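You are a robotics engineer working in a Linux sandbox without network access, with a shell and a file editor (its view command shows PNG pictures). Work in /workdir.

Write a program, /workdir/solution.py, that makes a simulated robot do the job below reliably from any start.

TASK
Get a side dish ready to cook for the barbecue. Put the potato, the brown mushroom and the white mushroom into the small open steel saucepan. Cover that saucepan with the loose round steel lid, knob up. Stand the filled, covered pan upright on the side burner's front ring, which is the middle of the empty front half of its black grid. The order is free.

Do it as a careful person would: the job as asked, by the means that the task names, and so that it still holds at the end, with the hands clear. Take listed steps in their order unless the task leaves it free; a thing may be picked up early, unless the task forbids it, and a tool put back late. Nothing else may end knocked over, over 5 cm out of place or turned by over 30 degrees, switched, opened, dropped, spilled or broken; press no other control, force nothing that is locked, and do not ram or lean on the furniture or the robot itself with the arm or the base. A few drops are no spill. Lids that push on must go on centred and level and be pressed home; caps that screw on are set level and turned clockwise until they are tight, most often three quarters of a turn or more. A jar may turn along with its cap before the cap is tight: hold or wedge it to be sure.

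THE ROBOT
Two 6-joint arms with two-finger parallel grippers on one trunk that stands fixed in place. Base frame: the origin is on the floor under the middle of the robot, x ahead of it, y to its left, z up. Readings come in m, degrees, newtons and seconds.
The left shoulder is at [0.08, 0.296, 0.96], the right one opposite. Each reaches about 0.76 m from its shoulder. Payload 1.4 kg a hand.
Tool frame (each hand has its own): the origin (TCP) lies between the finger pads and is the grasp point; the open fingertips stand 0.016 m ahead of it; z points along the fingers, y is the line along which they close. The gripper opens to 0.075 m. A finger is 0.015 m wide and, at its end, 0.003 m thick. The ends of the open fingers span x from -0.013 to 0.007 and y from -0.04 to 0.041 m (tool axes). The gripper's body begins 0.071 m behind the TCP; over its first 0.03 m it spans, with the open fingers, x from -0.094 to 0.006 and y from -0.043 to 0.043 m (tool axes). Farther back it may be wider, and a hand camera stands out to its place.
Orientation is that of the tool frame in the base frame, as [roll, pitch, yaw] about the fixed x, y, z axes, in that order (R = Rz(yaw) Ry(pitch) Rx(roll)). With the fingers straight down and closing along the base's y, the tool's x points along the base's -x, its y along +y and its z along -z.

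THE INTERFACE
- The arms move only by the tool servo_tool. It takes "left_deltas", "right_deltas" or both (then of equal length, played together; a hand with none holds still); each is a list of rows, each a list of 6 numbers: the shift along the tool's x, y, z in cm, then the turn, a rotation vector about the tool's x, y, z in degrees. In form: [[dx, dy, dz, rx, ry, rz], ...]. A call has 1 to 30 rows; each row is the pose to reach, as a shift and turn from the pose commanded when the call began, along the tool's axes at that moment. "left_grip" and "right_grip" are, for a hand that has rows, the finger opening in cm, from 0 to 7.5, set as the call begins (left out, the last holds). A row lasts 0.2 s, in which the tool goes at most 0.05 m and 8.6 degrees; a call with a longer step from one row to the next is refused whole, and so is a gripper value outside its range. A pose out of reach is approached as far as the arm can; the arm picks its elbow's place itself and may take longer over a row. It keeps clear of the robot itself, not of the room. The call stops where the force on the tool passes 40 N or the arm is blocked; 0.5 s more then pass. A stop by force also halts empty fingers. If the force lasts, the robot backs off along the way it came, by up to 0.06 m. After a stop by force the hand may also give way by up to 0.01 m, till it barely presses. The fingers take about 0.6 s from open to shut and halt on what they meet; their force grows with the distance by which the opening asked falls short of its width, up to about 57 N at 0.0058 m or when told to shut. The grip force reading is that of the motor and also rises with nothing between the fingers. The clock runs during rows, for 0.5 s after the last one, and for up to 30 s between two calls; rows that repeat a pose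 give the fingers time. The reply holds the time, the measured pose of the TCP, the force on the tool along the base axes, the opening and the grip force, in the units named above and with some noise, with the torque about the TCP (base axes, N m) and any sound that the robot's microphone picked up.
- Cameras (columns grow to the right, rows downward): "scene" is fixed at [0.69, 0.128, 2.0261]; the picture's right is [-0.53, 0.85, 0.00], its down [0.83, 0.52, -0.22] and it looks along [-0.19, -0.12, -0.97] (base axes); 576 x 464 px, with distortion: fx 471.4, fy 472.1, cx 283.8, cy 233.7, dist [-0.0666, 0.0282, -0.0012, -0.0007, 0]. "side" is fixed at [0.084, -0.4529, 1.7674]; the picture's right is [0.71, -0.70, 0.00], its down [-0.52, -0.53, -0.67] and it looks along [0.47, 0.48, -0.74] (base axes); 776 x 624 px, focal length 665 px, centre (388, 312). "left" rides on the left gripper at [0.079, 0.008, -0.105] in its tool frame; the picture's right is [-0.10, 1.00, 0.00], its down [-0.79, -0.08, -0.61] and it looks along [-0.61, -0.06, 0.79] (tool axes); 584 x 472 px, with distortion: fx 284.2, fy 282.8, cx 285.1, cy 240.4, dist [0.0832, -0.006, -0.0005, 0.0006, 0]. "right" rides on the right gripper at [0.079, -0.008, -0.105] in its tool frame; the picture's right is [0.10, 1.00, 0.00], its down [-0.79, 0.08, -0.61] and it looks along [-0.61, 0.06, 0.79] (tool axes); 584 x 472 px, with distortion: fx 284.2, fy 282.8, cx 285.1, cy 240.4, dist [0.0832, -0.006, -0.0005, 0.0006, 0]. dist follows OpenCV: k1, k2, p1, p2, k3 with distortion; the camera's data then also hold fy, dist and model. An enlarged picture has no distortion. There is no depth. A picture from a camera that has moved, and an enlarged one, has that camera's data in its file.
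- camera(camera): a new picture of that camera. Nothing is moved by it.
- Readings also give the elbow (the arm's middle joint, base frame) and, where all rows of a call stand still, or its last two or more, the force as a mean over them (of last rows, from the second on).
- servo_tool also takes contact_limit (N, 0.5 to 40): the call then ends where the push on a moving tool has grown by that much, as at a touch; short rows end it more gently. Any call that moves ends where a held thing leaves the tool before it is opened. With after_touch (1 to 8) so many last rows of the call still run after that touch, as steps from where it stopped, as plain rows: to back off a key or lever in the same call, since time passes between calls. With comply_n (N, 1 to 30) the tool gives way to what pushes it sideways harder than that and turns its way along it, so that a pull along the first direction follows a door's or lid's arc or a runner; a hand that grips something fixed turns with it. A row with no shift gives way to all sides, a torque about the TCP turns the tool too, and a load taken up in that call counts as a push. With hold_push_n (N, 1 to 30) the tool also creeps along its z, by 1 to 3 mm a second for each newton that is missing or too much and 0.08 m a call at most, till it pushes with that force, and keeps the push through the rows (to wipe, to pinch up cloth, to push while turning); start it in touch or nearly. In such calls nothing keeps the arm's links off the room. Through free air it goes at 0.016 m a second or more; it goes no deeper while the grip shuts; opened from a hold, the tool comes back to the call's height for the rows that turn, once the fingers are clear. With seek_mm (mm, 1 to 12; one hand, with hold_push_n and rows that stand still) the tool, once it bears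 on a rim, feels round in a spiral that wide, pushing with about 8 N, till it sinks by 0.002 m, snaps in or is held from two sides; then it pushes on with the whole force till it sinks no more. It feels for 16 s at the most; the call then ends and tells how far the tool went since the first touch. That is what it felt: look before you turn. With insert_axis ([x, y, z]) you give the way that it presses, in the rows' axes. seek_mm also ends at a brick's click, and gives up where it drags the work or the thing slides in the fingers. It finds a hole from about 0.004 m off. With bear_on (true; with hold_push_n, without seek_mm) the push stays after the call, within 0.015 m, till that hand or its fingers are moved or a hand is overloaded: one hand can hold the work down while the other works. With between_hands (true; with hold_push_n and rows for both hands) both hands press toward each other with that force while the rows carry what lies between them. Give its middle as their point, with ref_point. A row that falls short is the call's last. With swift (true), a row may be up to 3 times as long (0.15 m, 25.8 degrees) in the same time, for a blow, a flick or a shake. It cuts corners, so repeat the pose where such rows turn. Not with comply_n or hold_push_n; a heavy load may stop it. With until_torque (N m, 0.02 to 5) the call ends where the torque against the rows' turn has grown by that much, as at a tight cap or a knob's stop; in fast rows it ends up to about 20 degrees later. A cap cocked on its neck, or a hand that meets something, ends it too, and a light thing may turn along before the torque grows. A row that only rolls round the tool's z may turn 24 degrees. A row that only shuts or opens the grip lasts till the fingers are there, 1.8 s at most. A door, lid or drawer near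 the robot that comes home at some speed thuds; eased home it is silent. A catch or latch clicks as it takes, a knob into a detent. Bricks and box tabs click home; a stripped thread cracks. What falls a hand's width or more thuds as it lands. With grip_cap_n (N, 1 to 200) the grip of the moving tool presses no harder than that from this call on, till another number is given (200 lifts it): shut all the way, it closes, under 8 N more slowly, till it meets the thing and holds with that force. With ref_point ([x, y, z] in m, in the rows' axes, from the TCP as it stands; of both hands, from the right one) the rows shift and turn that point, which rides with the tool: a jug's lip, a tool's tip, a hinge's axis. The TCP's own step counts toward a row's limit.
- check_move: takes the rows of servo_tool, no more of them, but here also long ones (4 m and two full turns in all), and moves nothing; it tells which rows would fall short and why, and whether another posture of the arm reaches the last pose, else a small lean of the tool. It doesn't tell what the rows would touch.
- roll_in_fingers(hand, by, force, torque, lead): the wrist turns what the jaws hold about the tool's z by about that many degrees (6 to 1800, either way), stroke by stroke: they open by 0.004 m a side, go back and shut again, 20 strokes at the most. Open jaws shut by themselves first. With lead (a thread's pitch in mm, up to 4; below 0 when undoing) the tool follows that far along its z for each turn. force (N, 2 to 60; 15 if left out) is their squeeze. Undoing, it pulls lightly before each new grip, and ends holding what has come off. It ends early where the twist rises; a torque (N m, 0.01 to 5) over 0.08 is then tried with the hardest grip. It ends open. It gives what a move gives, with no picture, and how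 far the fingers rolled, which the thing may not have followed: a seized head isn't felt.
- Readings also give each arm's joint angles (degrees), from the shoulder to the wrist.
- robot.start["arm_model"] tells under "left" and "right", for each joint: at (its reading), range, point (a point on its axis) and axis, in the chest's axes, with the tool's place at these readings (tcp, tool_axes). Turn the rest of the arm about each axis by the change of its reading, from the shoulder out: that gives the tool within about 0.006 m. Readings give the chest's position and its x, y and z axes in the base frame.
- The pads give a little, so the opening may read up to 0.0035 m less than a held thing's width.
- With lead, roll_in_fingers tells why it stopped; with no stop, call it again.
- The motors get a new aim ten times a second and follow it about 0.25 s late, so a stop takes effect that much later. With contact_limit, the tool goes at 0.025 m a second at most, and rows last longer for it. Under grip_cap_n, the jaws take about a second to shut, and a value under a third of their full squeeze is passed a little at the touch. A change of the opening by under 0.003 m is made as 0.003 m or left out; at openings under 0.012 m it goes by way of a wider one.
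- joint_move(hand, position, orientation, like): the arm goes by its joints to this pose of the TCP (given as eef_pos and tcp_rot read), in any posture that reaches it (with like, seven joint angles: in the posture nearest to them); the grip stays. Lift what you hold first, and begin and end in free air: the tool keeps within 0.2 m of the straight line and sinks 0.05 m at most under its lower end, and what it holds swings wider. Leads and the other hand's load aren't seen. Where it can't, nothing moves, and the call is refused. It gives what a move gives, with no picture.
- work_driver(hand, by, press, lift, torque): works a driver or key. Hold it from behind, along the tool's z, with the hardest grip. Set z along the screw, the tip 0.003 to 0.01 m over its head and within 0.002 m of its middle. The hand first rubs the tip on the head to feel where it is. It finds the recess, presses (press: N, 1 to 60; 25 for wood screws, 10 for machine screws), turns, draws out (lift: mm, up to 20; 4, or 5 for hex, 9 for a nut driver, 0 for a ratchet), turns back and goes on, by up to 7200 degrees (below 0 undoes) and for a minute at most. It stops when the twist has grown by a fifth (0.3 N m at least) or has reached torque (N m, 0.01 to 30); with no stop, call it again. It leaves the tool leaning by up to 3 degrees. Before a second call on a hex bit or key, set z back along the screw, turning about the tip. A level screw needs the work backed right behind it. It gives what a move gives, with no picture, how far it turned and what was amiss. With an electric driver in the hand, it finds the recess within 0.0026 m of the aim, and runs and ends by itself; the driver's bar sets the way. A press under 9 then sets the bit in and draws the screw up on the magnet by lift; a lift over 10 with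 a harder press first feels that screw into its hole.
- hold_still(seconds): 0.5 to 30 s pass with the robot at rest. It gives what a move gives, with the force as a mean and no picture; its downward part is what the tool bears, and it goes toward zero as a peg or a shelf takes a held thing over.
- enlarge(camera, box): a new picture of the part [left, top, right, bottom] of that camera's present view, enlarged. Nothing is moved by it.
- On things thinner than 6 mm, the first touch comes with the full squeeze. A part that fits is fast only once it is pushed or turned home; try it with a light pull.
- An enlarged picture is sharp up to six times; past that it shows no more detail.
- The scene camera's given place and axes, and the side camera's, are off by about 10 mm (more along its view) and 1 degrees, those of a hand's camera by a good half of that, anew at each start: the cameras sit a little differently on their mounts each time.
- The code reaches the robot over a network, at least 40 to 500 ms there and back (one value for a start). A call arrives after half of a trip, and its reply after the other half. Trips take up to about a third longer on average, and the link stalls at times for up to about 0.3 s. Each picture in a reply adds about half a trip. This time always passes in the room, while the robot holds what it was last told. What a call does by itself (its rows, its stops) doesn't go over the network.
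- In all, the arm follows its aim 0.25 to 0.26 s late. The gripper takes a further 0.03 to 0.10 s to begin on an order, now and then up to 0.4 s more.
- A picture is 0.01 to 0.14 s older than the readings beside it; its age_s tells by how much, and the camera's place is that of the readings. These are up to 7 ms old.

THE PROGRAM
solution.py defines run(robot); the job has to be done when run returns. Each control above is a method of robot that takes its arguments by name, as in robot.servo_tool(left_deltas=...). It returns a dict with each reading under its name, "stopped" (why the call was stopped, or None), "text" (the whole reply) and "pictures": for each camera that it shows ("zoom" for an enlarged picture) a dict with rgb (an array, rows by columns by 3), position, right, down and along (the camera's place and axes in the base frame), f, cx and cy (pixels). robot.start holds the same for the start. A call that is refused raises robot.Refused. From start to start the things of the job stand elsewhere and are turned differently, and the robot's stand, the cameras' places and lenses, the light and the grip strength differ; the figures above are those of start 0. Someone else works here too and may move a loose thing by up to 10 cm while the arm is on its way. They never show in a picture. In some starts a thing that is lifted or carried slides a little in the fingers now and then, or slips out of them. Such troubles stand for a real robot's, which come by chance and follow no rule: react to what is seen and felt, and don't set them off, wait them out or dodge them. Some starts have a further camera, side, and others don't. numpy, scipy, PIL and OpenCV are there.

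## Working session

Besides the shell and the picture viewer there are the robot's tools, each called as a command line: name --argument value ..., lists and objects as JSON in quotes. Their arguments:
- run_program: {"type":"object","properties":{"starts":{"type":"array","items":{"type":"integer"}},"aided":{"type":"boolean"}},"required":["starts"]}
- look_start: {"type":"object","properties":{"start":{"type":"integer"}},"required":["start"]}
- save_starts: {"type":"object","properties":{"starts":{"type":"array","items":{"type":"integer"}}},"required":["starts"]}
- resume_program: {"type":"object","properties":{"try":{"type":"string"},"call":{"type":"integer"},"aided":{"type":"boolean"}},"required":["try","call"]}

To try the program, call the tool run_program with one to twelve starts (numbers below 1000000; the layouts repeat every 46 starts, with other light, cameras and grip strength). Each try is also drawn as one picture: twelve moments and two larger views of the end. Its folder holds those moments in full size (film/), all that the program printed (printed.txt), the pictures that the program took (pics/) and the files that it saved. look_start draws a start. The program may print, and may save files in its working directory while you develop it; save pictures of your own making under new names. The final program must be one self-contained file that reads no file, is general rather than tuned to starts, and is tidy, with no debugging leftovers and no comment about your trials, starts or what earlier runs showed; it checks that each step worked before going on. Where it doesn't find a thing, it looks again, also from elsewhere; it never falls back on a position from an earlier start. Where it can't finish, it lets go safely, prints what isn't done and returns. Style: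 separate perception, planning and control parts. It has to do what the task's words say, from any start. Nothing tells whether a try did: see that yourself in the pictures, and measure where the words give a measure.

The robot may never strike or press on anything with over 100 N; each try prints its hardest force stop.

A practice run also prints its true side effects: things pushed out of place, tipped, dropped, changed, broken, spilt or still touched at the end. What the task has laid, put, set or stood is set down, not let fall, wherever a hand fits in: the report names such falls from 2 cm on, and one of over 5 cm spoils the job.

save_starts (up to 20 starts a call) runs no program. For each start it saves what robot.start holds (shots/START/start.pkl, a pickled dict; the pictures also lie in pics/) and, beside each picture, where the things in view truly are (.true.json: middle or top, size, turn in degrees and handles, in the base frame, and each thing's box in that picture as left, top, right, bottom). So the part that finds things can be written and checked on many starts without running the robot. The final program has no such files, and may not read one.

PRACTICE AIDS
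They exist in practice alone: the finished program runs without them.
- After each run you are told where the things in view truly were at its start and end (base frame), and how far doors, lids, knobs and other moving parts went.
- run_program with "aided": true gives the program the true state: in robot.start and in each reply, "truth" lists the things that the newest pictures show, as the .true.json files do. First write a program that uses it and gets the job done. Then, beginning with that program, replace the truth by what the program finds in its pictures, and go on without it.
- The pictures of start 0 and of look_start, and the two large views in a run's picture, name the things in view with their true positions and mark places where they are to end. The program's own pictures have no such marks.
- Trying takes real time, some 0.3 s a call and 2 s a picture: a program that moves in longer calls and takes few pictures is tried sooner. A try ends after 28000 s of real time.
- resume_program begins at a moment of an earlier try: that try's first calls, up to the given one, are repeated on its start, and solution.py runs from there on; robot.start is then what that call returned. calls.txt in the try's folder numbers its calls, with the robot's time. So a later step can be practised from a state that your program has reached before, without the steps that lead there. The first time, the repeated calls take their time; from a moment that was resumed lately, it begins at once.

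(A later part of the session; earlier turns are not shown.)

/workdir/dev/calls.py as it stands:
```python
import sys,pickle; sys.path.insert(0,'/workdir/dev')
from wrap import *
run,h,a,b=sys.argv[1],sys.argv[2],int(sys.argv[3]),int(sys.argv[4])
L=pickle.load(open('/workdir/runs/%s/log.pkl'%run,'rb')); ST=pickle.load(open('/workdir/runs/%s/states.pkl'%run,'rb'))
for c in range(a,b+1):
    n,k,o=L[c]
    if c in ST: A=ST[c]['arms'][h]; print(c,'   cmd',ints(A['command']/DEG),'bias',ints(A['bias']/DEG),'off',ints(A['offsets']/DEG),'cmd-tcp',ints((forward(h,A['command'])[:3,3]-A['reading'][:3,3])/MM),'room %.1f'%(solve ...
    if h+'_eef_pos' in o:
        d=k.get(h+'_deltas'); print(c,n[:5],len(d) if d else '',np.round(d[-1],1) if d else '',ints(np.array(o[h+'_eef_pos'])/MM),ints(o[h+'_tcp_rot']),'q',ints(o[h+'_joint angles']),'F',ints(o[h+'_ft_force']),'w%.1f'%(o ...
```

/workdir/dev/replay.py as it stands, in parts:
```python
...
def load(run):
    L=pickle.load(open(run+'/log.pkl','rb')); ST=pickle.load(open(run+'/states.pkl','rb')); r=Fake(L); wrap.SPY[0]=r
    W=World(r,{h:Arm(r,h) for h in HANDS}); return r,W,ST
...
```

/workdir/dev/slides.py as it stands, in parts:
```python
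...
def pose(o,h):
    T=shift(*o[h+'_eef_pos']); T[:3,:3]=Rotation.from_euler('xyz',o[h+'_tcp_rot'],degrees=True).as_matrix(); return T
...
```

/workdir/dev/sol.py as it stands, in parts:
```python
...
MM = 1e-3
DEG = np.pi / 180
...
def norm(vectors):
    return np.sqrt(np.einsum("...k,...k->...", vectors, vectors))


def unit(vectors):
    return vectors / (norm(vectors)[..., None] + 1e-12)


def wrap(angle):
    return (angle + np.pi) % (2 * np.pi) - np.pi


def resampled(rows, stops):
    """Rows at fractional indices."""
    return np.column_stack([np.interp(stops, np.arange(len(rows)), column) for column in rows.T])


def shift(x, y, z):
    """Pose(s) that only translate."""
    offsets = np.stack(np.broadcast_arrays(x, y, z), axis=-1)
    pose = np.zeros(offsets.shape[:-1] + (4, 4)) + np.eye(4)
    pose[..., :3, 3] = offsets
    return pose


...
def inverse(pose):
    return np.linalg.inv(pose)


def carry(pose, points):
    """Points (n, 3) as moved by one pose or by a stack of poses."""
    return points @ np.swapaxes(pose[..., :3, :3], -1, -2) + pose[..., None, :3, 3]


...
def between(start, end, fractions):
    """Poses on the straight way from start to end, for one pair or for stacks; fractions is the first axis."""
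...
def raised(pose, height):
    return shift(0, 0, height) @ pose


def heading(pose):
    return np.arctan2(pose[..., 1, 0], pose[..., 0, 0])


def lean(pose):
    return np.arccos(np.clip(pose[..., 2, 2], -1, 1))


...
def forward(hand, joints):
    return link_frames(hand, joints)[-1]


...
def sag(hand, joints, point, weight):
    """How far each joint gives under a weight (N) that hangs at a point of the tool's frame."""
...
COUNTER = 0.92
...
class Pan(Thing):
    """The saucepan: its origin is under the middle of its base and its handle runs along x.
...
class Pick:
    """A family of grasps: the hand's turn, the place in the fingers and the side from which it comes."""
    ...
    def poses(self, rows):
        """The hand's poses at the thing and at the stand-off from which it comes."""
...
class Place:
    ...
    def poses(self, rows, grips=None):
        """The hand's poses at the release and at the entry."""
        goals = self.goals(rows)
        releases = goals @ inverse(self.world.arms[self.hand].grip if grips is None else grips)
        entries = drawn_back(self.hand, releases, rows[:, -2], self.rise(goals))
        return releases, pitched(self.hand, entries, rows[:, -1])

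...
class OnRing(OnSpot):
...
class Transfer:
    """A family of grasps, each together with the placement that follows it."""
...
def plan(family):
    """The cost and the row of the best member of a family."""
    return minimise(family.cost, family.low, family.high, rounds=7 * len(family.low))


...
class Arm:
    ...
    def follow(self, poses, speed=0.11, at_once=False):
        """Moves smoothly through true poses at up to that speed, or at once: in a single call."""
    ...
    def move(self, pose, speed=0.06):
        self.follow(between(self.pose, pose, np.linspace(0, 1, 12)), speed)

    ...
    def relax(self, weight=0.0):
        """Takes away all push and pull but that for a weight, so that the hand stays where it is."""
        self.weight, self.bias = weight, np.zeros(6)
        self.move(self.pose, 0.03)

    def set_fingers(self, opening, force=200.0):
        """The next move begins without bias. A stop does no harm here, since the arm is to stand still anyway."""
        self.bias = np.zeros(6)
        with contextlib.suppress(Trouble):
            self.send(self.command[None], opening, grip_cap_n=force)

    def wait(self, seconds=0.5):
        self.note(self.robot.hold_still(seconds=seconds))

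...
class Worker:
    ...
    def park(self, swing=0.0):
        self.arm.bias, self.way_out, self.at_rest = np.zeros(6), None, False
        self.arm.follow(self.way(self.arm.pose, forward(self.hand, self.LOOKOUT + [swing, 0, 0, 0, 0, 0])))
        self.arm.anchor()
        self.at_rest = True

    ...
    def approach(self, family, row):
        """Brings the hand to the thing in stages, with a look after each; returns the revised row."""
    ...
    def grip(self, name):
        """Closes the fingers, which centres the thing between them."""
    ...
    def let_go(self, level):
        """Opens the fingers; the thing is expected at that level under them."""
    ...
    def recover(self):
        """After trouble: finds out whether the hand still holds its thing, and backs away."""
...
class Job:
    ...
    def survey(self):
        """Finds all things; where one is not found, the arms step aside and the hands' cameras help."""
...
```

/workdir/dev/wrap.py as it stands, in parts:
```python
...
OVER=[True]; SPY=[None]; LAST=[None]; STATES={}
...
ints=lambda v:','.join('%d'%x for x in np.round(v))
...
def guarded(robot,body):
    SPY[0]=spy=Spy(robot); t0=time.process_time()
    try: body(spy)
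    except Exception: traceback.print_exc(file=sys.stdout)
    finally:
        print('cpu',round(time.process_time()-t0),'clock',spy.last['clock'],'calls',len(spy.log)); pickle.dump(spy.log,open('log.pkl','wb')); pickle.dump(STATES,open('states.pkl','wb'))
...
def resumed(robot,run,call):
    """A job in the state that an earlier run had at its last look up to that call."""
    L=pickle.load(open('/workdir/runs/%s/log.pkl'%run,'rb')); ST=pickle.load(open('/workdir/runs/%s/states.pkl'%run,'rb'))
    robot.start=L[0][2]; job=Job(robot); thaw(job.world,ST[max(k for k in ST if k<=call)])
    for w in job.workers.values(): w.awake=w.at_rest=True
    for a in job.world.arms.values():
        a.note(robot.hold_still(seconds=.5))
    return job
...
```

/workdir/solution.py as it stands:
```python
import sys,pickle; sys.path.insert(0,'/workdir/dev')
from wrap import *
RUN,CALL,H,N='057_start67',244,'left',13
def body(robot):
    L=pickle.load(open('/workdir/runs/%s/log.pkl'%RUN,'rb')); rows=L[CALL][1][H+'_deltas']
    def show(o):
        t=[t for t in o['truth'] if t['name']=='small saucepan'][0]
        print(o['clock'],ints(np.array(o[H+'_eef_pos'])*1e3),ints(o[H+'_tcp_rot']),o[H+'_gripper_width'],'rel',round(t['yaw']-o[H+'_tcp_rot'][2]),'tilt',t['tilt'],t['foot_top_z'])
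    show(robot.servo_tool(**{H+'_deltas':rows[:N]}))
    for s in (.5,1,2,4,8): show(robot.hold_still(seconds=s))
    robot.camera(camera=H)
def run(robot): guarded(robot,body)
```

```bash
cd /workdir && cat src/e_planning.py
```

```text
# ----------------------------------------------------------------------------------------------
# Planning: grasps, placements and ways that the arms can reach and that touch nothing
# ----------------------------------------------------------------------------------------------

RANDOM = np.random.default_rng(0)


def minimise(cost, low, high, size=90, rounds=45, guess=None):
    """Differential evolution in a box; cost takes a stack of parameter rows."""
    pool = RANDOM.uniform(low, high, (8 * size, len(low)))
    if guess is not None:
        pool = guess + np.linspace(0, 1, len(pool))[:, None] * (pool - guess)
    costs = cost(pool)
    for _ in range(rounds):
        order = np.argsort(costs)[:size]
        pool, costs = pool[order], costs[order]
        leader, first, second = (pool[RANDOM.integers(n, size=size)] for n in (size // 5, size, size))
        trial = pool + RANDOM.uniform(0.3, 0.9, (size, 1)) * (leader - pool + first - second)
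        trial = np.clip(np.where(RANDOM.random(pool.shape) < 0.9, trial, pool), low, high)
        trial_costs = cost(trial)
        pool = np.where((trial_costs < costs)[:, None], trial, pool)
        costs = np.minimum(trial_costs, costs)
    return costs.min(), pool[np.argmin(costs)]


def strain(margin, wanted):
    """Nothing where a margin is as large as wanted, 1 where half of it is left, and steep from there."""
    missing = 2 * np.maximum(1 - margin / wanted, 0)
    return np.where(missing < 2, 0.5 * (missing ** 2 + missing ** 4), 18 * missing - 26)


def arm_strain(hand, poses, opening, obstacles, gaps):
    """The strain of reach and of clearance; gaps are those wanted for the fingers and for the rest of the arm."""
    joints, room = solve_joints(hand, poses)
    fingers = Gripper.finger_points(opening)
    body, body_radii = Gripper.body_balls()
    arm, arm_radii = arm_balls(hand, joints)
    rest = clearance(np.concatenate([carry(poses, body), arm], axis=-2), obstacles, np.r_[body_radii, arm_radii])
    reach = strain(room - 2 * MM, 8 * MM) + np.maximum(1 - room / (25 * MM), 0) ** 2
    return reach + strain(clearance(carry(poses, fingers), obstacles), gaps[0]) + strain(rest, gaps[1])


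def sag_strain(hand, poses, load, grips):
    """The robot takes an arm for blocked if it rests too far below its command."""
    joints = solve_joints(hand, poses)[0]
    commands = joints - sag(hand, joints, carry(grips, load.weight_point[None])[..., 0, :], load.weight)
    return strain(0.078 - norm(forward(hand, commands)[..., :3, 3] - poses[..., :3, 3]), 0.035)


def passage_cost(hand, inner, outer, opening, obstacles, gaps, load=None, grip=None):
    """The cost of the straight passage between a pose at a thing and one away from it, for stacks of both."""
    poses = between(inner, outer, (0, 0.18, 0.38, 0.58, 0.78, 1))
    cost = arm_strain(hand, poses, opening, obstacles, gaps)
    if load is not None:
        wanted = np.array([2, 4, 4, 5, 6, 10])[:, None] * MM
        cost += strain(clearance(carry(raised(poses, 3 * MM) @ grip, load.hull), obstacles), wanted)
    return 0.5 * cost.max(axis=0) + 0.5 * cost[0]


def pitched(hand, poses, angle):
    """The poses turned about their own origins so that the fingers point farther out from the arm's base."""
    ray = poses[..., :3, 3] - ARM_BASE[hand]
    facing = turn("z", np.arctan2(ray[..., 1], ray[..., 0]))
    result = facing @ turn("y", -angle) @ np.swapaxes(facing, -1, -2) @ poses
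    result[..., :3, 3] = poses[..., :3, 3]
    return result


def drawn_back(hand, poses, back, up):
    ray = unit((poses[..., :3, 3] - ARM_BASE[hand]) * [1, 1, 0])
    return shift(-back * ray[..., 0], -back * ray[..., 1], up) @ poses


def lifted(hand, pose, back, up):
    """The pose drawn back and raised, with the fingers turned outward as far as the arm's reach asks for."""
    options = pitched(hand, np.array([drawn_back(hand, pose, back, up)] * 13), np.arange(13) * 2 * DEG)
    return options[np.argmax(np.minimum(solve_joints(hand, options)[1], 6 * MM))]


class Pick:
    """A family of grasps: the hand's turn, the place in the fingers and the side from which it comes."""
    STAND_OFF, GAPS = 0.06, (6 * MM, 12 * MM)
    low = np.array([-130 * DEG, 0, -118 * DEG, -7 * MM, -12 * MM, 0, -50 * DEG, 0])
    high = np.array([130 * DEG, 100 * DEG, 118 * DEG, 0, 8 * MM, 1, 30 * DEG, 25 * DEG])
    steps = np.array([8 * DEG, 4 * DEG, 8 * DEG, MM, MM, 0.1, 5 * DEG, 3 * DEG])

    def __init__(self, world, hand, name):
        self.world, self.hand, self.name = world, hand, name
        self.opening = min(world[name].width + 0.022, Gripper.WIDE)

    def poses(self, rows):
        """The hand's poses at the thing and at the stand-off from which it comes."""
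        thing = self.world[self.name]
        yaw, tilt, roll, across, ahead, along, side, pitch = rows.T
        centres = carry(thing.pose, thing.grip_points(along))
        grasps = shift(*centres.T) @ tool_turn(yaw, tilt, roll) @ shift(-across, 0, -ahead)
        stand_offs = grasps @ shift(self.STAND_OFF * np.sin(side), 0, -self.STAND_OFF * np.cos(side))
        return grasps, pitched(self.hand, stand_offs, pitch)

    def cost(self, rows):
        thing, (grasps, stand_offs) = self.world[self.name], self.poses(rows)
        _, _, _, across, ahead, _, side, pitch = rows.T
        manner = ((across + 4 * MM) / (6 * MM)) ** 2 + ((ahead + 3 * MM) / (12 * MM)) ** 2 + 0.3 * side ** 2 + pitch ** 2
        view = strain(carry(grasps, Gripper.CAMERA[None])[:, 0, 2] - COUNTER - 0.01, 0.025)
        return (manner + view + thing.grip_cost(inverse(thing.pose) @ grasps)
                + passage_cost(self.hand, grasps, stand_offs, self.opening, self.world.standing(), self.GAPS))


class Place:
    """A family of placements. Subclasses give the thing's poses, their cost and the rise to the entry above them.

    The last two numbers of a row tell how far the entry is drawn back and turned outward.
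    """
    base, GAPS, LOOSENING = "side burner", (6 * MM, 14 * MM), 18 * MM

    def __init__(self, world, hand, name):
        self.world, self.hand, self.name = world, hand, name
        self.opening = min(world[name].width + self.LOOSENING, Gripper.WIDE)

    def poses(self, rows, grips=None):
        """The hand's poses at the release and at the entry."""
        goals = self.goals(rows)
        releases = goals @ inverse(self.world.arms[self.hand].grip if grips is None else grips)
        entries = drawn_back(self.hand, releases, rows[:, -2], self.rise(goals))
        return releases, pitched(self.hand, entries, rows[:, -1])

    def obstacles(self):
        return self.world.standing(self.name)

    def rise(self, goals):
        return 0.04

    def exits(self, releases, entries):
        return releases @ shift(0, 0, -0.06)

    def goal_cost(self, goals):
        return 0.0

    def rest_level(self, goals):
        """The height at which the thing comes to rest."""
        return goals[..., 2, 3]

    def cost(self, rows, grips=None):
        grips = self.world.arms[self.hand].grip if grips is None else grips
        thing, obstacles = self.world[self.name], self.obstacles()
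        releases, entries = self.poses(rows, grips)
        manner = (rows[:, -2] / 0.1) ** 2 + rows[:, -1] ** 2
        leaving = arm_strain(self.hand, self.exits(releases, entries), self.opening, obstacles, self.GAPS)
        return (manner + self.goal_cost(self.goals(rows)) + sag_strain(self.hand, entries, thing, grips) + 0.3 * leaving
                + passage_cost(self.hand, releases, entries, self.opening, obstacles, self.GAPS, thing, grips))


class IntoPan(Place):
    """As deep in the pan as the hand can go."""
    base, words, GAPS, LOOSENING = "saucepan", "in the saucepan", (4 * MM, 8 * MM), 7 * MM
    low = np.array([-0.043, -0.043, 0, -2 * np.pi, -40 * DEG, -40 * DEG, 0, 0])
    high = np.array([0.043, 0.043, 0.06, 2 * np.pi, 40 * DEG, 40 * DEG, 0.06, 30 * DEG])
    steps = np.array([6 * MM, 6 * MM, 8 * MM, 15 * DEG, 15 * DEG, 15 * DEG, 10 * MM, 4 * DEG])

    def obstacles(self):
        hollow = HollowPan("saucepan", self.world["saucepan"].pose)
        return self.world.standing(self.name, "saucepan") + [hollow] + self.world.contents()

    def floor(self):
        """The pose of the thing when it stands in the middle of the empty pan."""
        return shift(*self.world["saucepan"].position + (Pan.FLOOR + self.world[self.name].rest_height) * UP)

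    def goals(self, rows):
        x, y, height, yaw, roll, pitch = rows[:, :6].T
        return self.floor() @ shift(x, y, height) @ turn("z", yaw) @ turn("y", pitch) @ turn("x", roll)

    def rise(self, goals):
        return self.floor()[2, 3] + Pan.HEIGHT + 0.014 - goals[:, 2, 3]

    def exits(self, releases, entries):
        return entries

    def rest_level(self, goals):
        return self.floor()[2, 3]


class PotatoIntoPan(IntoPan):
    """To one side, so that the mushrooms find room beside it."""

    def goal_cost(self, goals):
        middle = inverse(goals) @ self.floor()
        crowding = np.maximum(0.018 - np.abs(middle[:, 1, 3]), 0) / 0.009
        return ((goals[:, 2, 3] - self.floor()[2, 3]) / 0.010) ** 2 + (lean(goals) / (30 * DEG)) ** 2 + crowding ** 2


class MushroomIntoPan(IntoPan):
    """By the wall, where it comes to lie low and, if it is the first, leaves a low place for the second."""
    BALL, ROUND = 0.023, Pan.BORE - 0.026

    def __init__(self, world, hand, name):
        super().__init__(world, hand, name)
        contents = world.contents()
        spots = world["saucepan"].position + self.ROUND * spokes(72, -np.pi, np.pi)
        heights = np.arange(Pan.FLOOR + self.BALL, 0.13, 0.002)
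        columns = spots[:, None, None] + heights[:, None, None] * UP
        rests = np.max(np.where(clearance(columns, contents) < self.BALL, heights, heights[0]), axis=1)
        apart = norm(spots[:, None] - spots) > 2.15 * self.BALL
        highest = np.maximum(rests, np.where(apart, rests, np.inf).min(axis=1)) if len(contents) < 2 else rests
        self.rests = rests + world["saucepan"].position[2]
        self.spot_costs = 3 * strain(Pan.HEIGHT - self.BALL - highest + 0.004, 0.025) + (rests - heights[0]) / 0.02

    def look_up(self, table, goals):
        offsets = goals - self.floor()
        spots = (np.arctan2(offsets[..., 1, 3], offsets[..., 0, 3]) + np.pi) / (2 * np.pi) * len(table) - 0.5
        return np.interp(spots, np.arange(len(table)), table, period=len(table))

    def rest_level(self, goals):
        return self.look_up(self.rests, goals)

    def goal_cost(self, goals):
        radius, fall = norm((goals - self.floor())[:, :2, 3]), goals[:, 2, 3] - self.rest_level(goals)
        return (self.look_up(self.spot_costs, goals) + ((radius - self.ROUND) / 0.007) ** 2 + (fall / 0.009) ** 2
                + (lean(goals) / (50 * DEG)) ** 2)


class OnSpot(Place):
    """Level on a spot, and turned as little as the arm allows."""
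    low, high = np.array([-2 * np.pi, 0, 0]), np.array([2 * np.pi, 0.03, 0])
    steps = np.array([10 * DEG, 10 * MM, DEG])

    def goals(self, rows):
        return shift(*self.spot()) @ turn("z", rows[:, 0])

    def goal_cost(self, goals):
        return (wrap(heading(goals) - heading(self.world[self.name].pose)) / (120 * DEG)) ** 2


class OnPan(OnSpot):
    base, words = "saucepan", "on the saucepan"
    high = np.array([2 * np.pi, 0.04, 8 * DEG])

    def spot(self):
        return self.world["saucepan"].position + Pan.HEIGHT * UP


class OnRing(OnSpot):
    words, LOOSENING = "on the front ring", 32 * MM

    def spot(self):
        return self.world["side burner"].ring


class OnCounter(Place):
    """On a free part of the counter where the hand can take the thing again with ease."""
    low, high = np.array([0.35, -0.7, -2 * np.pi, 0, 0]), np.array([0.9, 0.4, 2 * np.pi, 0.04, 10 * DEG])
    steps = np.array([5 * MM, 5 * MM, 10 * DEG, 10 * MM, 3 * DEG])

    def goals(self, rows):
        return shift(rows[:, 0], rows[:, 1], COUNTER + self.world[self.name].rest_height) @ turn("z", rows[:, 2])

    def goal_cost(self, goals):
        thing, spots = self.world[self.name], goals[:, :3, 3]
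        rays = (spots - ARM_BASE[self.hand]) * [1, 1, 0]
        askew = np.sum(unit(rays) * goals[:, :3, 1], axis=1) * isinstance(thing, Potato)
        return (((norm(rays) - 0.54) / 0.06) ** 2 + (askew / 0.4) ** 2 + (norm(spots - thing.position) / 0.25) ** 2
                + strain(self.world.room_for(thing, goals), 0.035))


class Transfer:
    """A family of grasps, each together with the placement that follows it."""

    def __init__(self, world, hand, name, place_kind):
        self.pick, self.place = pick, place = Pick(world, hand, name), place_kind(world, hand, name)
        self.world, self.hand, self.name, self.opening = world, hand, name, pick.opening
        self.low, self.high = np.r_[pick.low, place.low], np.r_[pick.high, place.high]
        self.steps = np.r_[pick.steps, place.steps]

    def split(self, rows):
        return np.split(rows, [len(Pick.low)], axis=-1)

    def poses(self, rows):
        return self.pick.poses(self.split(rows)[0])

    def cost(self, rows):
        pick_rows, place_rows = self.split(rows)
        grips = inverse(self.pick.poses(pick_rows)[0]) @ self.world[self.name].pose
        return self.pick.cost(pick_rows) + self.place.cost(place_rows, grips)


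class Slide:
    """A family of ways to draw a far lid nearer: the fingertips nip the near edge of its knob from above and below."""
    name, opening, SQUEEZE, GAPS = "lid", 0.025, 10.0, (6 * MM, 12 * MM)
    KNOB_PLACE, WANTED_RADIUS = np.array([2, 0, 19]) * MM, 0.63
    low, high = np.array([-130, 60, -100, -45]) * DEG, np.array([130, 82, 100, 45]) * DEG
    steps = np.array([8, 4, 5, 5]) * DEG

    def __init__(self, world, hand):
        self.world, self.hand = world, hand

    def poses(self, rows):
        knob = self.world["lid"].position + (Lid.KNOB_HEIGHT - 2 * MM) * UP
        nips = shift(*knob) @ tool_turn(*rows[:, :3].T) @ shift(*-self.KNOB_PLACE)
        return nips, nips @ shift(0, 0, -0.05)

    def pulls(self, rows):
        ray = (self.world["lid"].position - ARM_BASE[self.hand]) * [1, 1, 0]
        length = max(norm(ray) - self.WANTED_RADIUS, 0.03)
        return shift(*(turn("z", rows[:, 3])[:, :3, :3] @ unit(ray) * -length).T)

    def cost(self, rows):
        (nips, stand_offs), pulls = self.poses(rows), self.pulls(rows)
        lid, others = self.world["lid"], self.world.standing("lid")
        manner = ((np.abs(rows[:, 2]) - 90 * DEG) / (5 * DEG)) ** 2 + ((rows[:, 1] - 75 * DEG) / (10 * DEG)) ** 2
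        return (manner + (rows[:, 3] / (30 * DEG)) ** 2 + strain(self.world.room_for(lid, pulls @ lid.pose), 0.03)
                + passage_cost(self.hand, nips, stand_offs, self.opening, others, self.GAPS)
                + passage_cost(self.hand, pulls @ nips, pulls @ stand_offs, self.opening, others, self.GAPS))


def plan(family):
    """The cost and the row of the best member of a family."""
    return minimise(family.cost, family.low, family.high, rounds=7 * len(family.low))


def replan(family, row):
    """The cost and the row of the best member of a family near a given one, by what is known now."""
    low, high = np.maximum(family.low, row - family.steps), np.minimum(family.high, row + family.steps)
    return minimise(lambda rows: family.cost(rows) + 0.1 * np.sum(((rows - row) / family.steps) ** 2, axis=1),
                    low, high, size=30, rounds=20, guess=row)


def plan_way(hand, start, end, opening, obstacles, load=None, grip=None):
    """Poses from start to end: a straight line in the joints, bowed so as to keep clear of things."""
    first, last = solve_joints(hand, np.array([start, end]))[0]

    def ways(rows, count):
        part = np.linspace(0, 1, count)[:, None, None]
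        bows = np.sin(np.pi * part) * rows[:, :6] + 0.5 * np.sin(2 * np.pi * part) * rows[:, 6:]
        return first + part * (last - first) + bows

    def cost(rows):
        joints = ways(rows, 26)[1:-1]
        poses = forward(hand, joints)
        total = arm_strain(hand, poses, opening, obstacles, (20 * MM, 24 * MM))
        total += strain(joints[..., 2] - JOINT_LOW[2], 10 * DEG)
        if load is not None:
            total += strain(clearance(carry(poses @ grip, load.hull), obstacles), 18 * MM)
            total += load.stays_level * (lean(poses @ grip) / (6 * DEG)) ** 2
        return total.max(axis=0) + total.mean(axis=0) + np.sum(rows ** 2, axis=1)

    best = np.zeros(12)
    least = cost(best[None])[0]
    if least > 0.2:
        reach = np.tile([15, 25, 30, 30, 20, 25], 2) * DEG
        least, best = minimise(cost, -reach, reach, size=40, rounds=35, guess=best)
    return least, forward(hand, ways(best[None], 40)[:, 0])
```

```bash
cd /workdir && cat > dev/t_margin.py <<'E'
import sys,pickle; sys.path.insert(0,'/workdir/dev')
from wrap import *
OVER[0]=False
RUN,CALL='057_start67',143
TRIALS=[(1,6,.105),(1,14,.105),(1,21,.105),(-1,6,.105),(-1,14,.105),(1,3,.105),(1,10,.095)]
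def body(robot):
    job=resumed(robot,RUN,CALL); W=job.world; w=job.workers['left']; arm=w.arm; Pan.weight=7.8; Pan.weight_point=np.array([12,0,40])*MM
    job.survey(); home=W['saucepan'].pose.copy()
    class Home(OnSpot):
        LOOSENING=32*MM
        def spot(self): return home[:3,3]
        def goal_cost(self,g): return (wrap(heading(g)-heading(home))/(3*DEG))**2
    def truth(o):
        t=[t for t in o['truth'] if t['name']=='small saucepan'][0]; return t['yaw']-o['left_tcp_rot'][2],t['tilt'],round(t['foot_top_z'][0]*1e3-920)
    for fam,depth,x in TRIALS:
        def grip_cost(self,tools):
            lengthwise=unit(self.HANDLE[1]-self.HANDLE[0])
            askew=np.sum(np.square(tools[:,:3,1]@np.array([lengthwise,[0,1,0]]).T/[0.1,0.05]),axis=1)
            return askew+((tools[:,1,3]*np.sign(tools[:,1,2])-depth*MM)/MM)**2+((tools[:,0,3]-x)/.01)**2
        Pan.grip_cost=grip_cost; Pan.grip_points=lambda self,along:resampled(self.HANDLE,0.25+0.65*along)
        Pick.low=Pick.low.copy(); Pick.high=Pick.high.copy(); Pick.low[4]=-24*MM
        Pick.low[2],Pick.high[2]=(30*DEG,100*DEG) if fam>0 else (-118*DEG,-90*DEG)
        try:
            tr=Transfer(W,'left','saucepan',Home); cost,row=plan(tr)
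            row=w.approach(tr,row); w.grip('saucepan'); g=inverse(arm.grip); start=arm.pose; r0=truth(robot.log[-2][2])[0]
            s='fam %d depth %d cost %.0f tcp %s z %s w%.1f:'%(fam,depth,cost,ints(g[:3,3]/MM),g[:3,2].round(2),arm.opening/MM)
            for F in (200,42,35,30,25,21):
                arm.set_fingers(0,F); f=arm.pressure
                arm.weight,arm.weight_point=Pan.weight,carry(arm.grip,Pan.weight_point[None])[0]
                arm.follow(between(arm.pose,raised(start,.04),np.linspace(0,1,12)),.03,at_once=True); arm.wait(1.5)
                r,t,foot=truth(robot.log[-1][2]); s+=' F%.0f y%d t%d h%d'%(f,wrap((r-r0)*DEG)/DEG,t,foot)
                arm.weight,arm.bias=0.0,np.zeros(6); arm.move(start,.02); arm.relax()
                if t>10 or foot<2: break
            print(s)
            w.way_out=arm.pose@shift(0,0,-.07); w.opening=.05; w.let_go(COUNTER); arm.move(w.way_out); w.park()
        except Trouble as e:
            print('trouble',e); arm.weight=0; arm.relax(); w.opening=.05
            if arm.load: w.let_go(COUNTER)
            w.way_out=arm.pose@shift(0,0,-.07); w.recover()
        job.survey()
def run(robot): guarded(robot,body)
E
cp dev/t_margin.py solution.py; grep -n -E "^14[2-4] " runs/057_start67/dbg.txt | cut -c1-100 | head -5;  sed -n 142,144p runs/057_start67/calls.txt
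```

```text
162:143   look s G82/160(0,0,-1) S72/104(0,0,0) L79/86(0,0,0) 
163:144   look s G61/7(0,0,0) S71/81(-1,0,0) 
164:144 SURVEY est  pan 560,38,921 y-170 | L 188,-289,-1 | P 16,9,29 | B -5,-39,48 | W -29,6,52 | ri
165:144 SURVEY true pan 570,41,920 y-169 | M -18,-38,24 top64 t46 | M -41,1,37 top64 t9 | P 11,13,30
166:144 PLAN r L OnPan 4
142 350.8 s joint_move
143 351.0 s camera
144 351.7 s enlarge
```

resume_program --try "057_start67" --call 143 --aided true

```text
start 67: the program ran to its end; ended at 355 s after 3 calls; force stops 0; side effects: none; picture: runs/061_start67/film.png
truly, at the start (base frame, m): mushroom middle [0.524, 0.153, 0.942], turned -45.0 degrees; small saucepan middle [0.477, 0.022, 0.986], turned -167.0 degrees; mushroom middle [0.602, 0.171, 0.942], turned -45.0 degrees; potato middle [0.592, -0.098, 0.946], turned -45.0 degrees; small saucepan lid middle [0.76, -0.251, 0.939], turned -47.0 degrees; front ring top [0.563, 0.403, 0.948], turned -77.0 degrees; side burner igniter button middle [0.39, 0.389, 0.828], slid to -0.0 (shut 0.0, open 0.005); rear ring knob middle [0.39, 0.325, 0.766], turned to 0.0 degrees (shut 0.0, open 180.0); front ring knob middle [0.362, 0.446, 0.761], turned to 0.0 degrees (shut 0.0, open 180.0); side burner drip tray middle [0.568, 0.415, 0.65], slid to 0.0 (shut 0.0, open 0.36)
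truly, at the end (base frame, m): mushroom middle [0.552, 0.003, 0.944], turned -57.0 degrees; small saucepan middle [0.479, 0.023, 0.986], turned -169.0 degrees; mushroom middle [0.529, 0.042, 0.957], turned -44.0 degrees; potato middle [0.581, 0.054, 0.95], turned -43.0 degrees; small saucepan lid middle [0.76, -0.251, 0.939], turned -47.0 degrees; front ring top [0.563, 0.403, 0.948], turned -77.0 degrees; side burner igniter button middle [0.39, 0.389, 0.828], slid to -0.0 (shut 0.0, open 0.005); rear ring knob middle [0.39, 0.325, 0.766], turned to 0.0 degrees (shut 0.0, open 180.0); front ring knob middle [0.362, 0.446, 0.761], turned to 0.0 degrees (shut 0.0, open 180.0)
truly, parts that move: side burner igniter button slides from 0 (shut) to 5 (open) mm: -0 at the start, -0 to -0 on the way, -0 at the end; rear ring knob turns from 0 (shut) to 180 (open) degrees: 0 at the start, 0 to 0 on the way, 0 at the end; front ring knob turns from 0 (shut) to 180 (open) degrees: 0 at the start, 0 to 0 on the way, 0 at the end; side burner drip tray slides from 0 (shut) to 360 (open) mm: 0 at the start, 0 to 0 on the way, 0 at the end
Traceback (most recent call last):
  File "/workdir/dev/wrap.py", line 105, in guarded
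    try: body(spy)
         ~~~~^^^^^
  File "solution.py", line 8, in body
    job.survey(); home=W['saucepan'].pose.copy()
    ~~~~~~~~~~^^
  File "/workdir/dev/wrap.py", line 34, in <lambda>
    old=getattr(cls,name); setattr(cls,name,lambda *a,**k:f(old,*a,**k))
                                                          ~^^^^^^^^^^^^
  File "/workdir/dev/wrap.py", line 73, in _
    old(self); W=self.world; pan=W['saucepan']
    ~~~^^^^^^
  File "/workdir/dev/sol.py", line 1943, in survey
    world.search("scene")
    ~~~~~~~~~~~~^^^^^^^^^
  File "/workdir/dev/sol.py", line 1176, in search
    for name, there in self.correct(picture, camera, names, names).items():
                       ~~~~~~~~~~~~^^^^^^^^^^^^^^^^^^^^^^^^^^^^^^^
  File "/workdir/dev/sol.py", line 1112, in correct
    while asked and not all((verdicts := self.match(picture, camera, asked, names)).values()):
                                         ~~~~~~~~~~^^^^^^^^^^^^^^^^^^^^^^^^^^^^^^^
  File "/workdir/dev/wrap.py", line 34, in <lambda>
    old=getattr(cls,name); setattr(cls,name,lambda *a,**k:f(old,*a,**k))
                                                          ~^^^^^^^^^^^^
  File "/workdir/dev/wrap.py", line 44, in _
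    cv2.imwrite('look_%03d%s.jpg'%(n,' abcdefghijklmnop'[COUNT[n]].strip()),im if camera=='scene' else im[::-1,::-1])
    ~~~~~~~~~~~^^^^^^^^^^^^^^^^^^^^^^^^^^^^^^^^^^^^^^^^^^^^^^^^^^^^^^^^^^^^^^^^^^^^^^^^^^^^^^^^^^^^^^^^^^^^^^^^^^^^^^
cv2.error: OpenCV(4.12.0) /io/opencv/modules/imgcodecs/src/loadsave.cpp:1146: error: (-215:Assertion failed) !_img.empty() in function 'imwrite'

cpu 1 clock 354.0 calls 4
```

```bash
cd /workdir && sed -i "s/^    cv2.imwrite('look_%03d%s.jpg'/    if im is not None: cv2.imwrite('look_%03d%s.jpg'/" dev/wrap.py && cp dev/t_margin.py solution.py
```

```text
(no output)
```

resume_program --try "057_start67" --call 143 --aided true

```text
start 67: the program ran to its end; ended at 1141 s after 266 calls; force stops 0; side effects: saucepan tipped; saucepan on the floor; mushroom on the floor; saucepan was dropped, not set down; small saucepan was let fall 80 cm into its place; picture: runs/062_start67/film.png
truly, at the start (base frame, m): mushroom middle [0.524, 0.153, 0.942], turned -45.0 degrees; small saucepan middle [0.477, 0.022, 0.986], turned -167.0 degrees; mushroom middle [0.602, 0.171, 0.942], turned -45.0 degrees; potato middle [0.592, -0.098, 0.946], turned -45.0 degrees; small saucepan lid middle [0.76, -0.251, 0.939], turned -47.0 degrees; front ring top [0.563, 0.403, 0.948], turned -77.0 degrees; side burner igniter button middle [0.39, 0.389, 0.828], slid to -0.0 (shut 0.0, open 0.005); rear ring knob middle [0.39, 0.325, 0.766], turned to 0.0 degrees (shut 0.0, open 180.0); front ring knob middle [0.362, 0.446, 0.761], turned to 0.0 degrees (shut 0.0, open 180.0); side burner drip tray middle [0.568, 0.415, 0.65], slid to 0.0 (shut 0.0, open 0.36)
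truly, at the end (base frame, m): mushroom middle [0.248, 0.182, 0.024], turned -106.0 degrees; small saucepan middle [0.287, 0.207, 0.055], turned 88.0 degrees; mushroom middle [-0.355, 0.111, 0.021], turned 133.0 degrees; potato middle [0.288, 0.091, 0.025], turned -11.0 degrees; small saucepan lid middle [0.76, -0.251, 0.939], turned -47.0 degrees; front ring top [0.563, 0.403, 0.948], turned -77.0 degrees; side burner igniter button middle [0.39, 0.389, 0.828], slid to -0.0 (shut 0.0, open 0.005); rear ring knob middle [0.39, 0.325, 0.766], turned to 0.0 degrees (shut 0.0, open 180.0); front ring knob middle [0.362, 0.446, 0.761], turned to 0.0 degrees (shut 0.0, open 180.0)
truly, parts that move: side burner igniter button slides from 0 (shut) to 5 (open) mm: -0 at the start, -0 to -0 on the way, -0 at the end; rear ring knob turns from 0 (shut) to 180 (open) degrees: 0 at the start, 0 to 0 on the way, 0 at the end; front ring knob turns from 0 (shut) to 180 (open) degrees: 0 at the start, 0 to 0 on the way, 0 at the end; side burner drip tray slides from 0 (shut) to 360 (open) mm: 0 at the start, 0 to 0 on the way, 0 at the end
fam 1 depth 6 cost 7 tcp 102,6,85 z [0.08 1.   0.04] w15.4: F51 y0 t2 h25 F51 y1 t2 h26 F31 y2 t2 h27 F31 y5 t2 h27 F26 y8 t3 h24 F20 y11 t2 h29
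91 STOP stopped in row 30 (left hand): the arm was blocked; the commanded pose is now the measured one
trouble the left arm was stopped
126 STOP stopped in row 30 (left hand): the arm was blocked; the commanded pose is now the measured one
trouble the left arm was stopped
fam -1 depth 6 cost 2 tcp 106,6,87 z [-0.23  0.97 -0.12] w15.7: F52 y4 t3 h22 F51 y7 t1 h17 F31 y4 t3 h13 F31 y3 t4 h11 F26 y0 t6 h4 F20 y-2 t8 h-5
fam -1 depth 14 cost 4 tcp 108,14,89 z [-0.26  0.95 -0.15] w15.0: F51 y0 t1 h22 F51 y1 t0 h25 F31 y4 t0 h25 F31 y4 t0 h25 F26 y4 t0 h26 F20 y4 t1 h23
249 SOUND heard thud, thud, thud
Traceback (most recent call last):
  File "/workdir/dev/wrap.py", line 105, in guarded
    try: body(spy)
         ~~~~^^^^^
  File "solution.py", line 40, in body
    job.survey()
    ~~~~~~~~~~^^
  File "/workdir/dev/wrap.py", line 34, in <lambda>
    old=getattr(cls,name); setattr(cls,name,lambda *a,**k:f(old,*a,**k))
                                                          ~^^^^^^^^^^^^
  File "/workdir/dev/wrap.py", line 73, in _
    old(self); W=self.world; pan=W['saucepan']
    ~~~^^^^^^
  File "/workdir/dev/sol.py", line 1952, in survey
    raise Trouble("not found: " + ", ".join(world.unknown()))
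sol.Trouble: not found: saucepan
cpu 117 clock 1121.2 calls 267
```

```bash
cd /workdir && awk '$1>=222 && $1<=251' runs/062_start67/dbg.txt | grep -v -E "replan|way |cand" | cut -c1-150; python3 dev/calls.py 062_start67 left 238 250 | cut -c1-140
```

```text
223   fingers (0, 35) -> 0.0147
229   fingers (0, 30) -> 0.0147
235   fingers (0, 25) -> 0.015
241   fingers (0, 21) -> 0.015
246 LETGO S fall 4
247   fingers (0.05,) -> 0.0499
249 SOUND heard thud, thud, thud
238 servo 22 [ -2.1   5.7  -0.4 -10.4  -4.3  -5.2] 424,3,1025 -104,-28,-130 q 28,7,0,137,-41,72,114 F 0,1,-1 w15.0 26.9 
239 servo 22 [-2.5  5.6  0.2 -4.5 -1.9 -2.7] 425,2,1011 -100,-26,-133 q 28,13,0,140,-54,72,114 F -2,1,4 w15.0 25.9 
240 servo 3 [ 0.2 -0.2 -0.  -0.3 -0.1  0.2] 425,2,1011 -100,-26,-133 q 28,12,0,140,-53,72,114 F -1,0,1 w15.0 25.8 
241 servo 1 [-0.  0.  0. -0.  0.  0.] 425,1,1011 -100,-26,-133 q 28,12,0,140,-53,72,114 F -1,-1,1 w15.0 20.3 
242 servo 28 [  5.4 -10.5  -2.1  15.1   6.3   7.7] 426,2,1042 -99,-26,-132 q 28,7,0,137,-45,72,114 F 0,0,-11 w15.4 21.9 
243 hold_   426,2,1042 -99,-26,-132 q 28,7,0,137,-45,72,114 F 1,-1,-11 w15.4 22.3 
244 servo 22 [ -2.1   5.7  -0.4 -10.3  -4.4  -5.1] 423,2,1025 -104,-28,-130 q 28,7,0,138,-42,71,114 F -1,1,-4 w15.0 20.9 
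245 servo 22 [-2.5  5.6  0.2 -4.5 -1.8 -2.8] 424,2,1011 -100,-26,-133 q 28,12,0,140,-54,71,113 F -3,1,4 w15.0 20.8 
246 servo 3 [ 0.2 -0.1 -0.1 -0.3  0.   0.5] 424,2,1011 -100,-26,-133 q 28,12,0,140,-54,71,113 F -1,-1,-3 w15.0 20.2 
247 servo 1 [-0.  0.  0.  0. -0. -0.] 424,2,1010 -100,-26,-133 q 28,12,0,140,-53,71,113 F -1,-1,0 w49.9 0.6 
248 servo 10 [-0.  -0.1 -7.  -0.  -0.   0.1] 379,52,1013 -102,-26,-132 q 23,-2,0,153,-50,67,112 F 6,-4,-4 w50.2 0.7 
249 servo 17 [ -9.5  -4.5  -4.2 -27.8 -20.5  42.4] 426,155,1022 -129,20,-132 q 12,-11,0,123,15,78,56 F -2,-1,-3 w49.9 0.1 
250 servo 17 [ -4.3   7.2 -21.1 -29.4  11.8  41.7] 280,303,1112 -180,28,-178 q -1,-19,0,90,81,90,1 F 1,-1,0 w49.9 0.1 
```

```bash
cd /workdir && python3 - <<'E'
import pickle,sys
sys.path.insert(0,'dev')
from sol import *
L=pickle.load(open('runs/062_start67/log.pkl','rb')); ST=pickle.load(open('runs/062_start67/states.pkl','rb'))
for i in [209,210,211,212,243,244,245,246,247,248,249]:
    t=[t for t in L[i][2].get('truth',[]) if t['name']=='small saucepan']
    print(i,L[i][0],[(x['centre'],x['yaw'],x['tilt'],x['foot_top_z']) for x in t])
print([k for k in ST if 195<k<260])
k=max(k for k in ST if k<240); p=ST[k]['things']['saucepan']; print(p[:3,3],heading(p)/DEG)
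E
grep -E "^24[6-9] " runs/062_start67/dbg.txt; grep SURVEY runs/062_start67/dbg.txt | cut -c1-60
```

```text
209 servo_tool [([0.441, 0.02, 0.983], -155.0, 2, [0.912, 1.055])]
210 camera [([0.441, 0.02, 0.983], -155.0, 2, [0.912, 1.055])]
211 servo_tool [([0.441, 0.02, 0.983], -155.0, 2, [0.912, 1.055])]
212 servo_tool [([0.441, 0.023, 1.01], -155.0, 1, [0.942, 1.077])]
243 hold_still [([0.439, 0.022, 1.012], -150.0, 1, [0.943, 1.08])]
244 servo_tool [([0.434, 0.024, 0.996], -150.0, 4, [0.917, 1.074])]
245 servo_tool [([0.438, 0.022, 0.985], -151.0, 1, [0.916, 1.053])]
246 servo_tool [([0.438, 0.022, 0.985], -151.0, 1, [0.916, 1.053])]
247 servo_tool [([0.43, 0.021, 0.974], -151.0, 9, [0.88, 1.067])]
248 servo_tool [([0.405, 0.047, 0.973], -171.0, 8, [0.885, 1.061])]
249 servo_tool [([0.287, 0.207, 0.055], 88.0, 156, [-0.041, 0.151])]
[198, 199, 202, 203, 206, 208, 210, 252, 257, 258, 259]
[0.5136112  0.05015256 0.92039385] -156.19981921908794
246 LETGO S fall 4
247   fingers (0.05,) -> 0.0499
248   way 0.9
249 SOUND heard thud, thud, thud
4 SURVEY est  pan 560,39,921 y-170 | L 188,-289,-1 | P 16,9,
4 SURVEY true pan 570,41,920 y-169 | M -18,-38,24 top64 t46 
65 SURVEY est  pan 547,52,921 y-160 | L 200,-304,-2 | P 17,1
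65 SURVEY true pan 558,58,920 y-159 | M -9,-40,24 top64 t46 
102 SURVEY est  pan 535,50,920 y-159 | L 211,-306,0 | P 18,1
102 SURVEY true pan 544,57,920 y-158 | M -4,-28,24 top61 t52
137 SURVEY est  pan 517,52,920 y-158 | L 231,-306,0 | P 19,1
137 SURVEY true pan 527,57,911 y-157 | M 2,-30,34 top70 t54 
195 SURVEY est  pan 513,51,920 y-156 | L 233,-307,0 | P 19,1
195 SURVEY true pan 525,59,910 y-155 | M 5,-41,35 top74 t48 
```

```bash
cd /workdir && cat > dev/t_lift.py <<'E'
import sys,pickle; sys.path.insert(0,'/workdir/dev')
from wrap import *
def body(robot):
    job=resumed(robot,'057_start67',243); W=job.world; w=job.workers['left']; arm=w.arm
    def show(tag):
        o=robot.log[-1][2]; t=[t for t in o['truth'] if t['name']=='small saucepan'][0]
        print(tag,o['clock'],ints(arm.pose[:3,3]/MM),ints(o['left_tcp_rot']),o['left_gripper_width'],'rel',round(t['yaw']-o['left_tcp_rot'][2]),'tilt',t['tilt'],t['foot_top_z'],'estlean %.0f'%(lean(W['saucepan'].pose)/DEG))
    show('start'); place=OnRing(W,'left','saucepan'); cost,row=plan(place); start=arm.pose
    arm.weight,arm.weight_point=Pan.weight,carry(arm.grip,Pan.weight_point[None])[0]
    arm.follow(between(arm.pose,raised(start,.03),np.linspace(0,1,12)),.02,at_once=True); show('lift')
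    arm.wait(3); show('wait')
    arm.move(raised(start,.065),.03); show('high')
    way=w.way(arm.pose,place.poses(row[None])[1][0])
    for k in range(0,39,6):
        arm.follow(way[k:k+7],.08); show(k)
def run(robot): guarded(robot,body)
E
cp dev/t_lift.py solution.py
```

```text
(no output)
```

resume_program --try "057_start67" --call 243 --aided true

```text
start 67: the program ran to its end; ended at 582 s after 4 calls; force stops 0; side effects: saucepan is still touched; picture: runs/063_start67/film.png
truly, at the start (base frame, m): mushroom middle [0.524, 0.153, 0.942], turned -45.0 degrees; small saucepan middle [0.477, 0.022, 0.986], turned -167.0 degrees; mushroom middle [0.602, 0.171, 0.942], turned -45.0 degrees; potato middle [0.592, -0.098, 0.946], turned -45.0 degrees; small saucepan lid middle [0.76, -0.251, 0.939], turned -47.0 degrees; front ring top [0.563, 0.403, 0.948], turned -77.0 degrees; side burner igniter button middle [0.39, 0.389, 0.828], slid to -0.0 (shut 0.0, open 0.005); rear ring knob middle [0.39, 0.325, 0.766], turned to 0.0 degrees (shut 0.0, open 180.0); front ring knob middle [0.362, 0.446, 0.761], turned to 0.0 degrees (shut 0.0, open 180.0); side burner drip tray middle [0.568, 0.415, 0.65], slid to 0.0 (shut 0.0, open 0.36)
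truly, at the end (base frame, m): small saucepan middle [0.475, 0.024, 0.996], turned -168.0 degrees; potato middle [0.576, 0.056, 0.955], turned -42.0 degrees; small saucepan lid middle [0.564, 0.045, 1.031], turned -37.0 degrees; front ring top [0.563, 0.403, 0.948], turned -77.0 degrees
truly, parts that move: side burner igniter button slides from 0 (shut) to 5 (open) mm: -0 at the start, -0 to -0 on the way, -0 at the end; rear ring knob turns from 0 (shut) to 180 (open) degrees: 0 at the start, 0 to 0 on the way, 0 at the end; front ring knob turns from 0 (shut) to 180 (open) degrees: 0 at the start, 0 to 0 on the way, 0 at the end; side burner drip tray slides from 0 (shut) to 360 (open) mm: 0 at the start, 0 to 0 on the way, 0 at the end
start 572.9 459,16,1005 97,29,32 0.0147 rel -201 tilt 0 [0.92, 1.053] estlean 2
3 STOP stopped in row 30 (left hand): the arm was blocked; the commanded pose is now the measured one
Traceback (most recent call last):
  File "/workdir/dev/wrap.py", line 105, in guarded
    try: body(spy)
         ~~~~^^^^^
  File "solution.py", line 10, in body
    arm.follow(between(arm.pose,raised(start,.03),np.linspace(0,1,12)),.02,at_once=True); show('lift')
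    ~~~~~~~~~~^^^^^^^^^^^^^^^^^^^^^^^^^^^^^^^^^^^^^^^^^^^^^^^^^^^^^^^^^^^^^^^^^^^^^^^^^^
  File "/workdir/dev/sol.py", line 1625, in follow
    self.send(resampled(way, np.interp(stops, rows, np.arange(len(way)))))
    ~~~~~~~~~^^^^^^^^^^^^^^^^^^^^^^^^^^^^^^^^^^^^^^^^^^^^^^^^^^^^^^^^^^^^^
  File "/workdir/dev/sol.py", line 1611, in send
    raise Trouble(f"the {self.hand} arm was stopped")
sol.Trouble: the left arm was stopped
cpu 1 clock 581.8 calls 5
```

```bash
cd /workdir && grep -n -A14 "^def sag" src/a_geometry.py; grep -n "COMPLIANCE\|JOINT_LOW\b.*=\|JOINT_HIGH.*=" src/a_geometry.py; cat > /tmp/s.py <<'E'
import sys,pickle,glob; sys.path.insert(0,'/workdir/dev')
from sol import *
for r in ['057_start%d'%s for s in (61,62,67,70,73,75,63,64,66,76)]+['054_start32','054_start6']:
    ST=pickle.load(open(f'/workdir/runs/{r}/states.pkl','rb')); ks=[k for k in sorted(ST) if ST[k]['arms']['left']['load']=='saucepan'][:2]; s=r
    for k in ks:
        A=ST[k]['arms']['left']; q=A['joints']+A['offsets']; p=carry(A['grip'],Pan.weight_point[None])[0]
        d=sag('left',q,p,9.6); s+=' | q %s sag %s d%.0f'%(np.round(q/DEG).astype(int),np.round(d/DEG).astype(int),1e3*norm(forward('left',q-d)[:3,3]-forward('left',q)[:3,3]))
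    print(s)
E
python3 /tmp/s.py
```

```text
177:def sag(hand, joints, point, weight):
178-    """How far each joint gives under a weight (N) that hangs at a point of the tool's frame."""
179-    frames = link_frames(hand, joints)
180-    centre = carry(frames[-1], point[..., None, :])[..., 0, :]
181-    torques = [np.sum(frame[..., :3, :3] @ axis * np.cross(weight * UP, centre - frame[..., :3, 3]), axis=-1)
182-               for frame, axis in zip(frames, JOINT_AXES)]
183-    return np.stack(torques, axis=-1) / JOINT_STIFFNESS
135:JOINT_LOW = np.array([-140, -60, 14, -88, -88, -118]) * DEG
136:JOINT_HIGH = np.array([140, 118, 175, 88, 88, 118]) * DEG
173:    to_limits = np.minimum(joints - JOINT_LOW, JOINT_HIGH - joints).min(axis=-1)
057_start61 | q [-45  18 124 -45 -18  68] sag [ 0  4  3 16  0 -7] d133 | q [-30  15 109 -21  54  56] sag [ 0  3  2  4 -3 -7] d48
057_start62 | q [-47   6 138 -45 -14  69] sag [ 0  3  3 16 -1 -8] d126 | q [-29   6 114  -9  54  51] sag [ 0  2  2  4 -4 -7] d47
057_start67 | q [-29  10 135 -47 -34  70] sag [ 0  4  3 17  0 -7] d130 | q [-16  24  91 -16  60  56] sag [ 0  3  2  3 -2 -7] d48
057_start70 | q [-46  27 109 -38 -15  68] sag [ 0  4  3 16 -1 -7] d142 | q [-32  26  87  -8  62  51] sag [ 0  3  2  2 -3 -7] d49
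057_start73 | q [-48   5 139 -45 -14  66] sag [ 0  3  3 16 -1 -7] d125 | q [-31   0 125 -21  52  53] sag [ 0  2  2  4 -3 -7] d46
057_start75 | q [-39  16 126 -43 -19  67] sag [ 0  4  3 16 -1 -7] d134 | q [-24  24  94 -11  60  52] sag [ 0  3  2  3 -4 -7] d49
057_start63 | q [ -31   11  136  -43  -20 -108] sag [ 0  4  3 15  0 -3] d107 | q [ 34  -1 121  22 -72 -62] sag [ 0  3  3  8  8 -3] d46
057_start64 | q [ -32   21  122  -41  -19 -108] sag [ 0  4  3 15  0 -3] d115 | q [ 27   6 114  15 -72 -68] sag [ 0  3  3  8  7 -3] d49
057_start66 | q [ -39    9  139  -46  -11 -111] sag [ 0  3  3 16  0 -3] d111 | q [ 33 -18 136  10 -69 -77] sag [ 0  2  3 10  6 -3] d44
057_start76 | q [ -31   14  133  -45  -20 -109] sag [ 0  4  3 15  0 -3] d108 | q [ 30   3 120   6 -73 -74] sag [ 0  3  3  8  7 -3] d46
054_start32 | q [-20  40  89   2 -82 -72] sag [ 0  4  3  8  7 -3] d53 | q [  5  54  50   1 -74 -94] sag [ 0  4  3 10  2 -3] d72
054_start6 | q [ -42    8  135  -37   -8 -111] sag [ 0  4  3 15  0 -3] d114 | q [ 31  -7 125  29 -72 -60] sag [ 0  2  3  7  9 -3] d45
```

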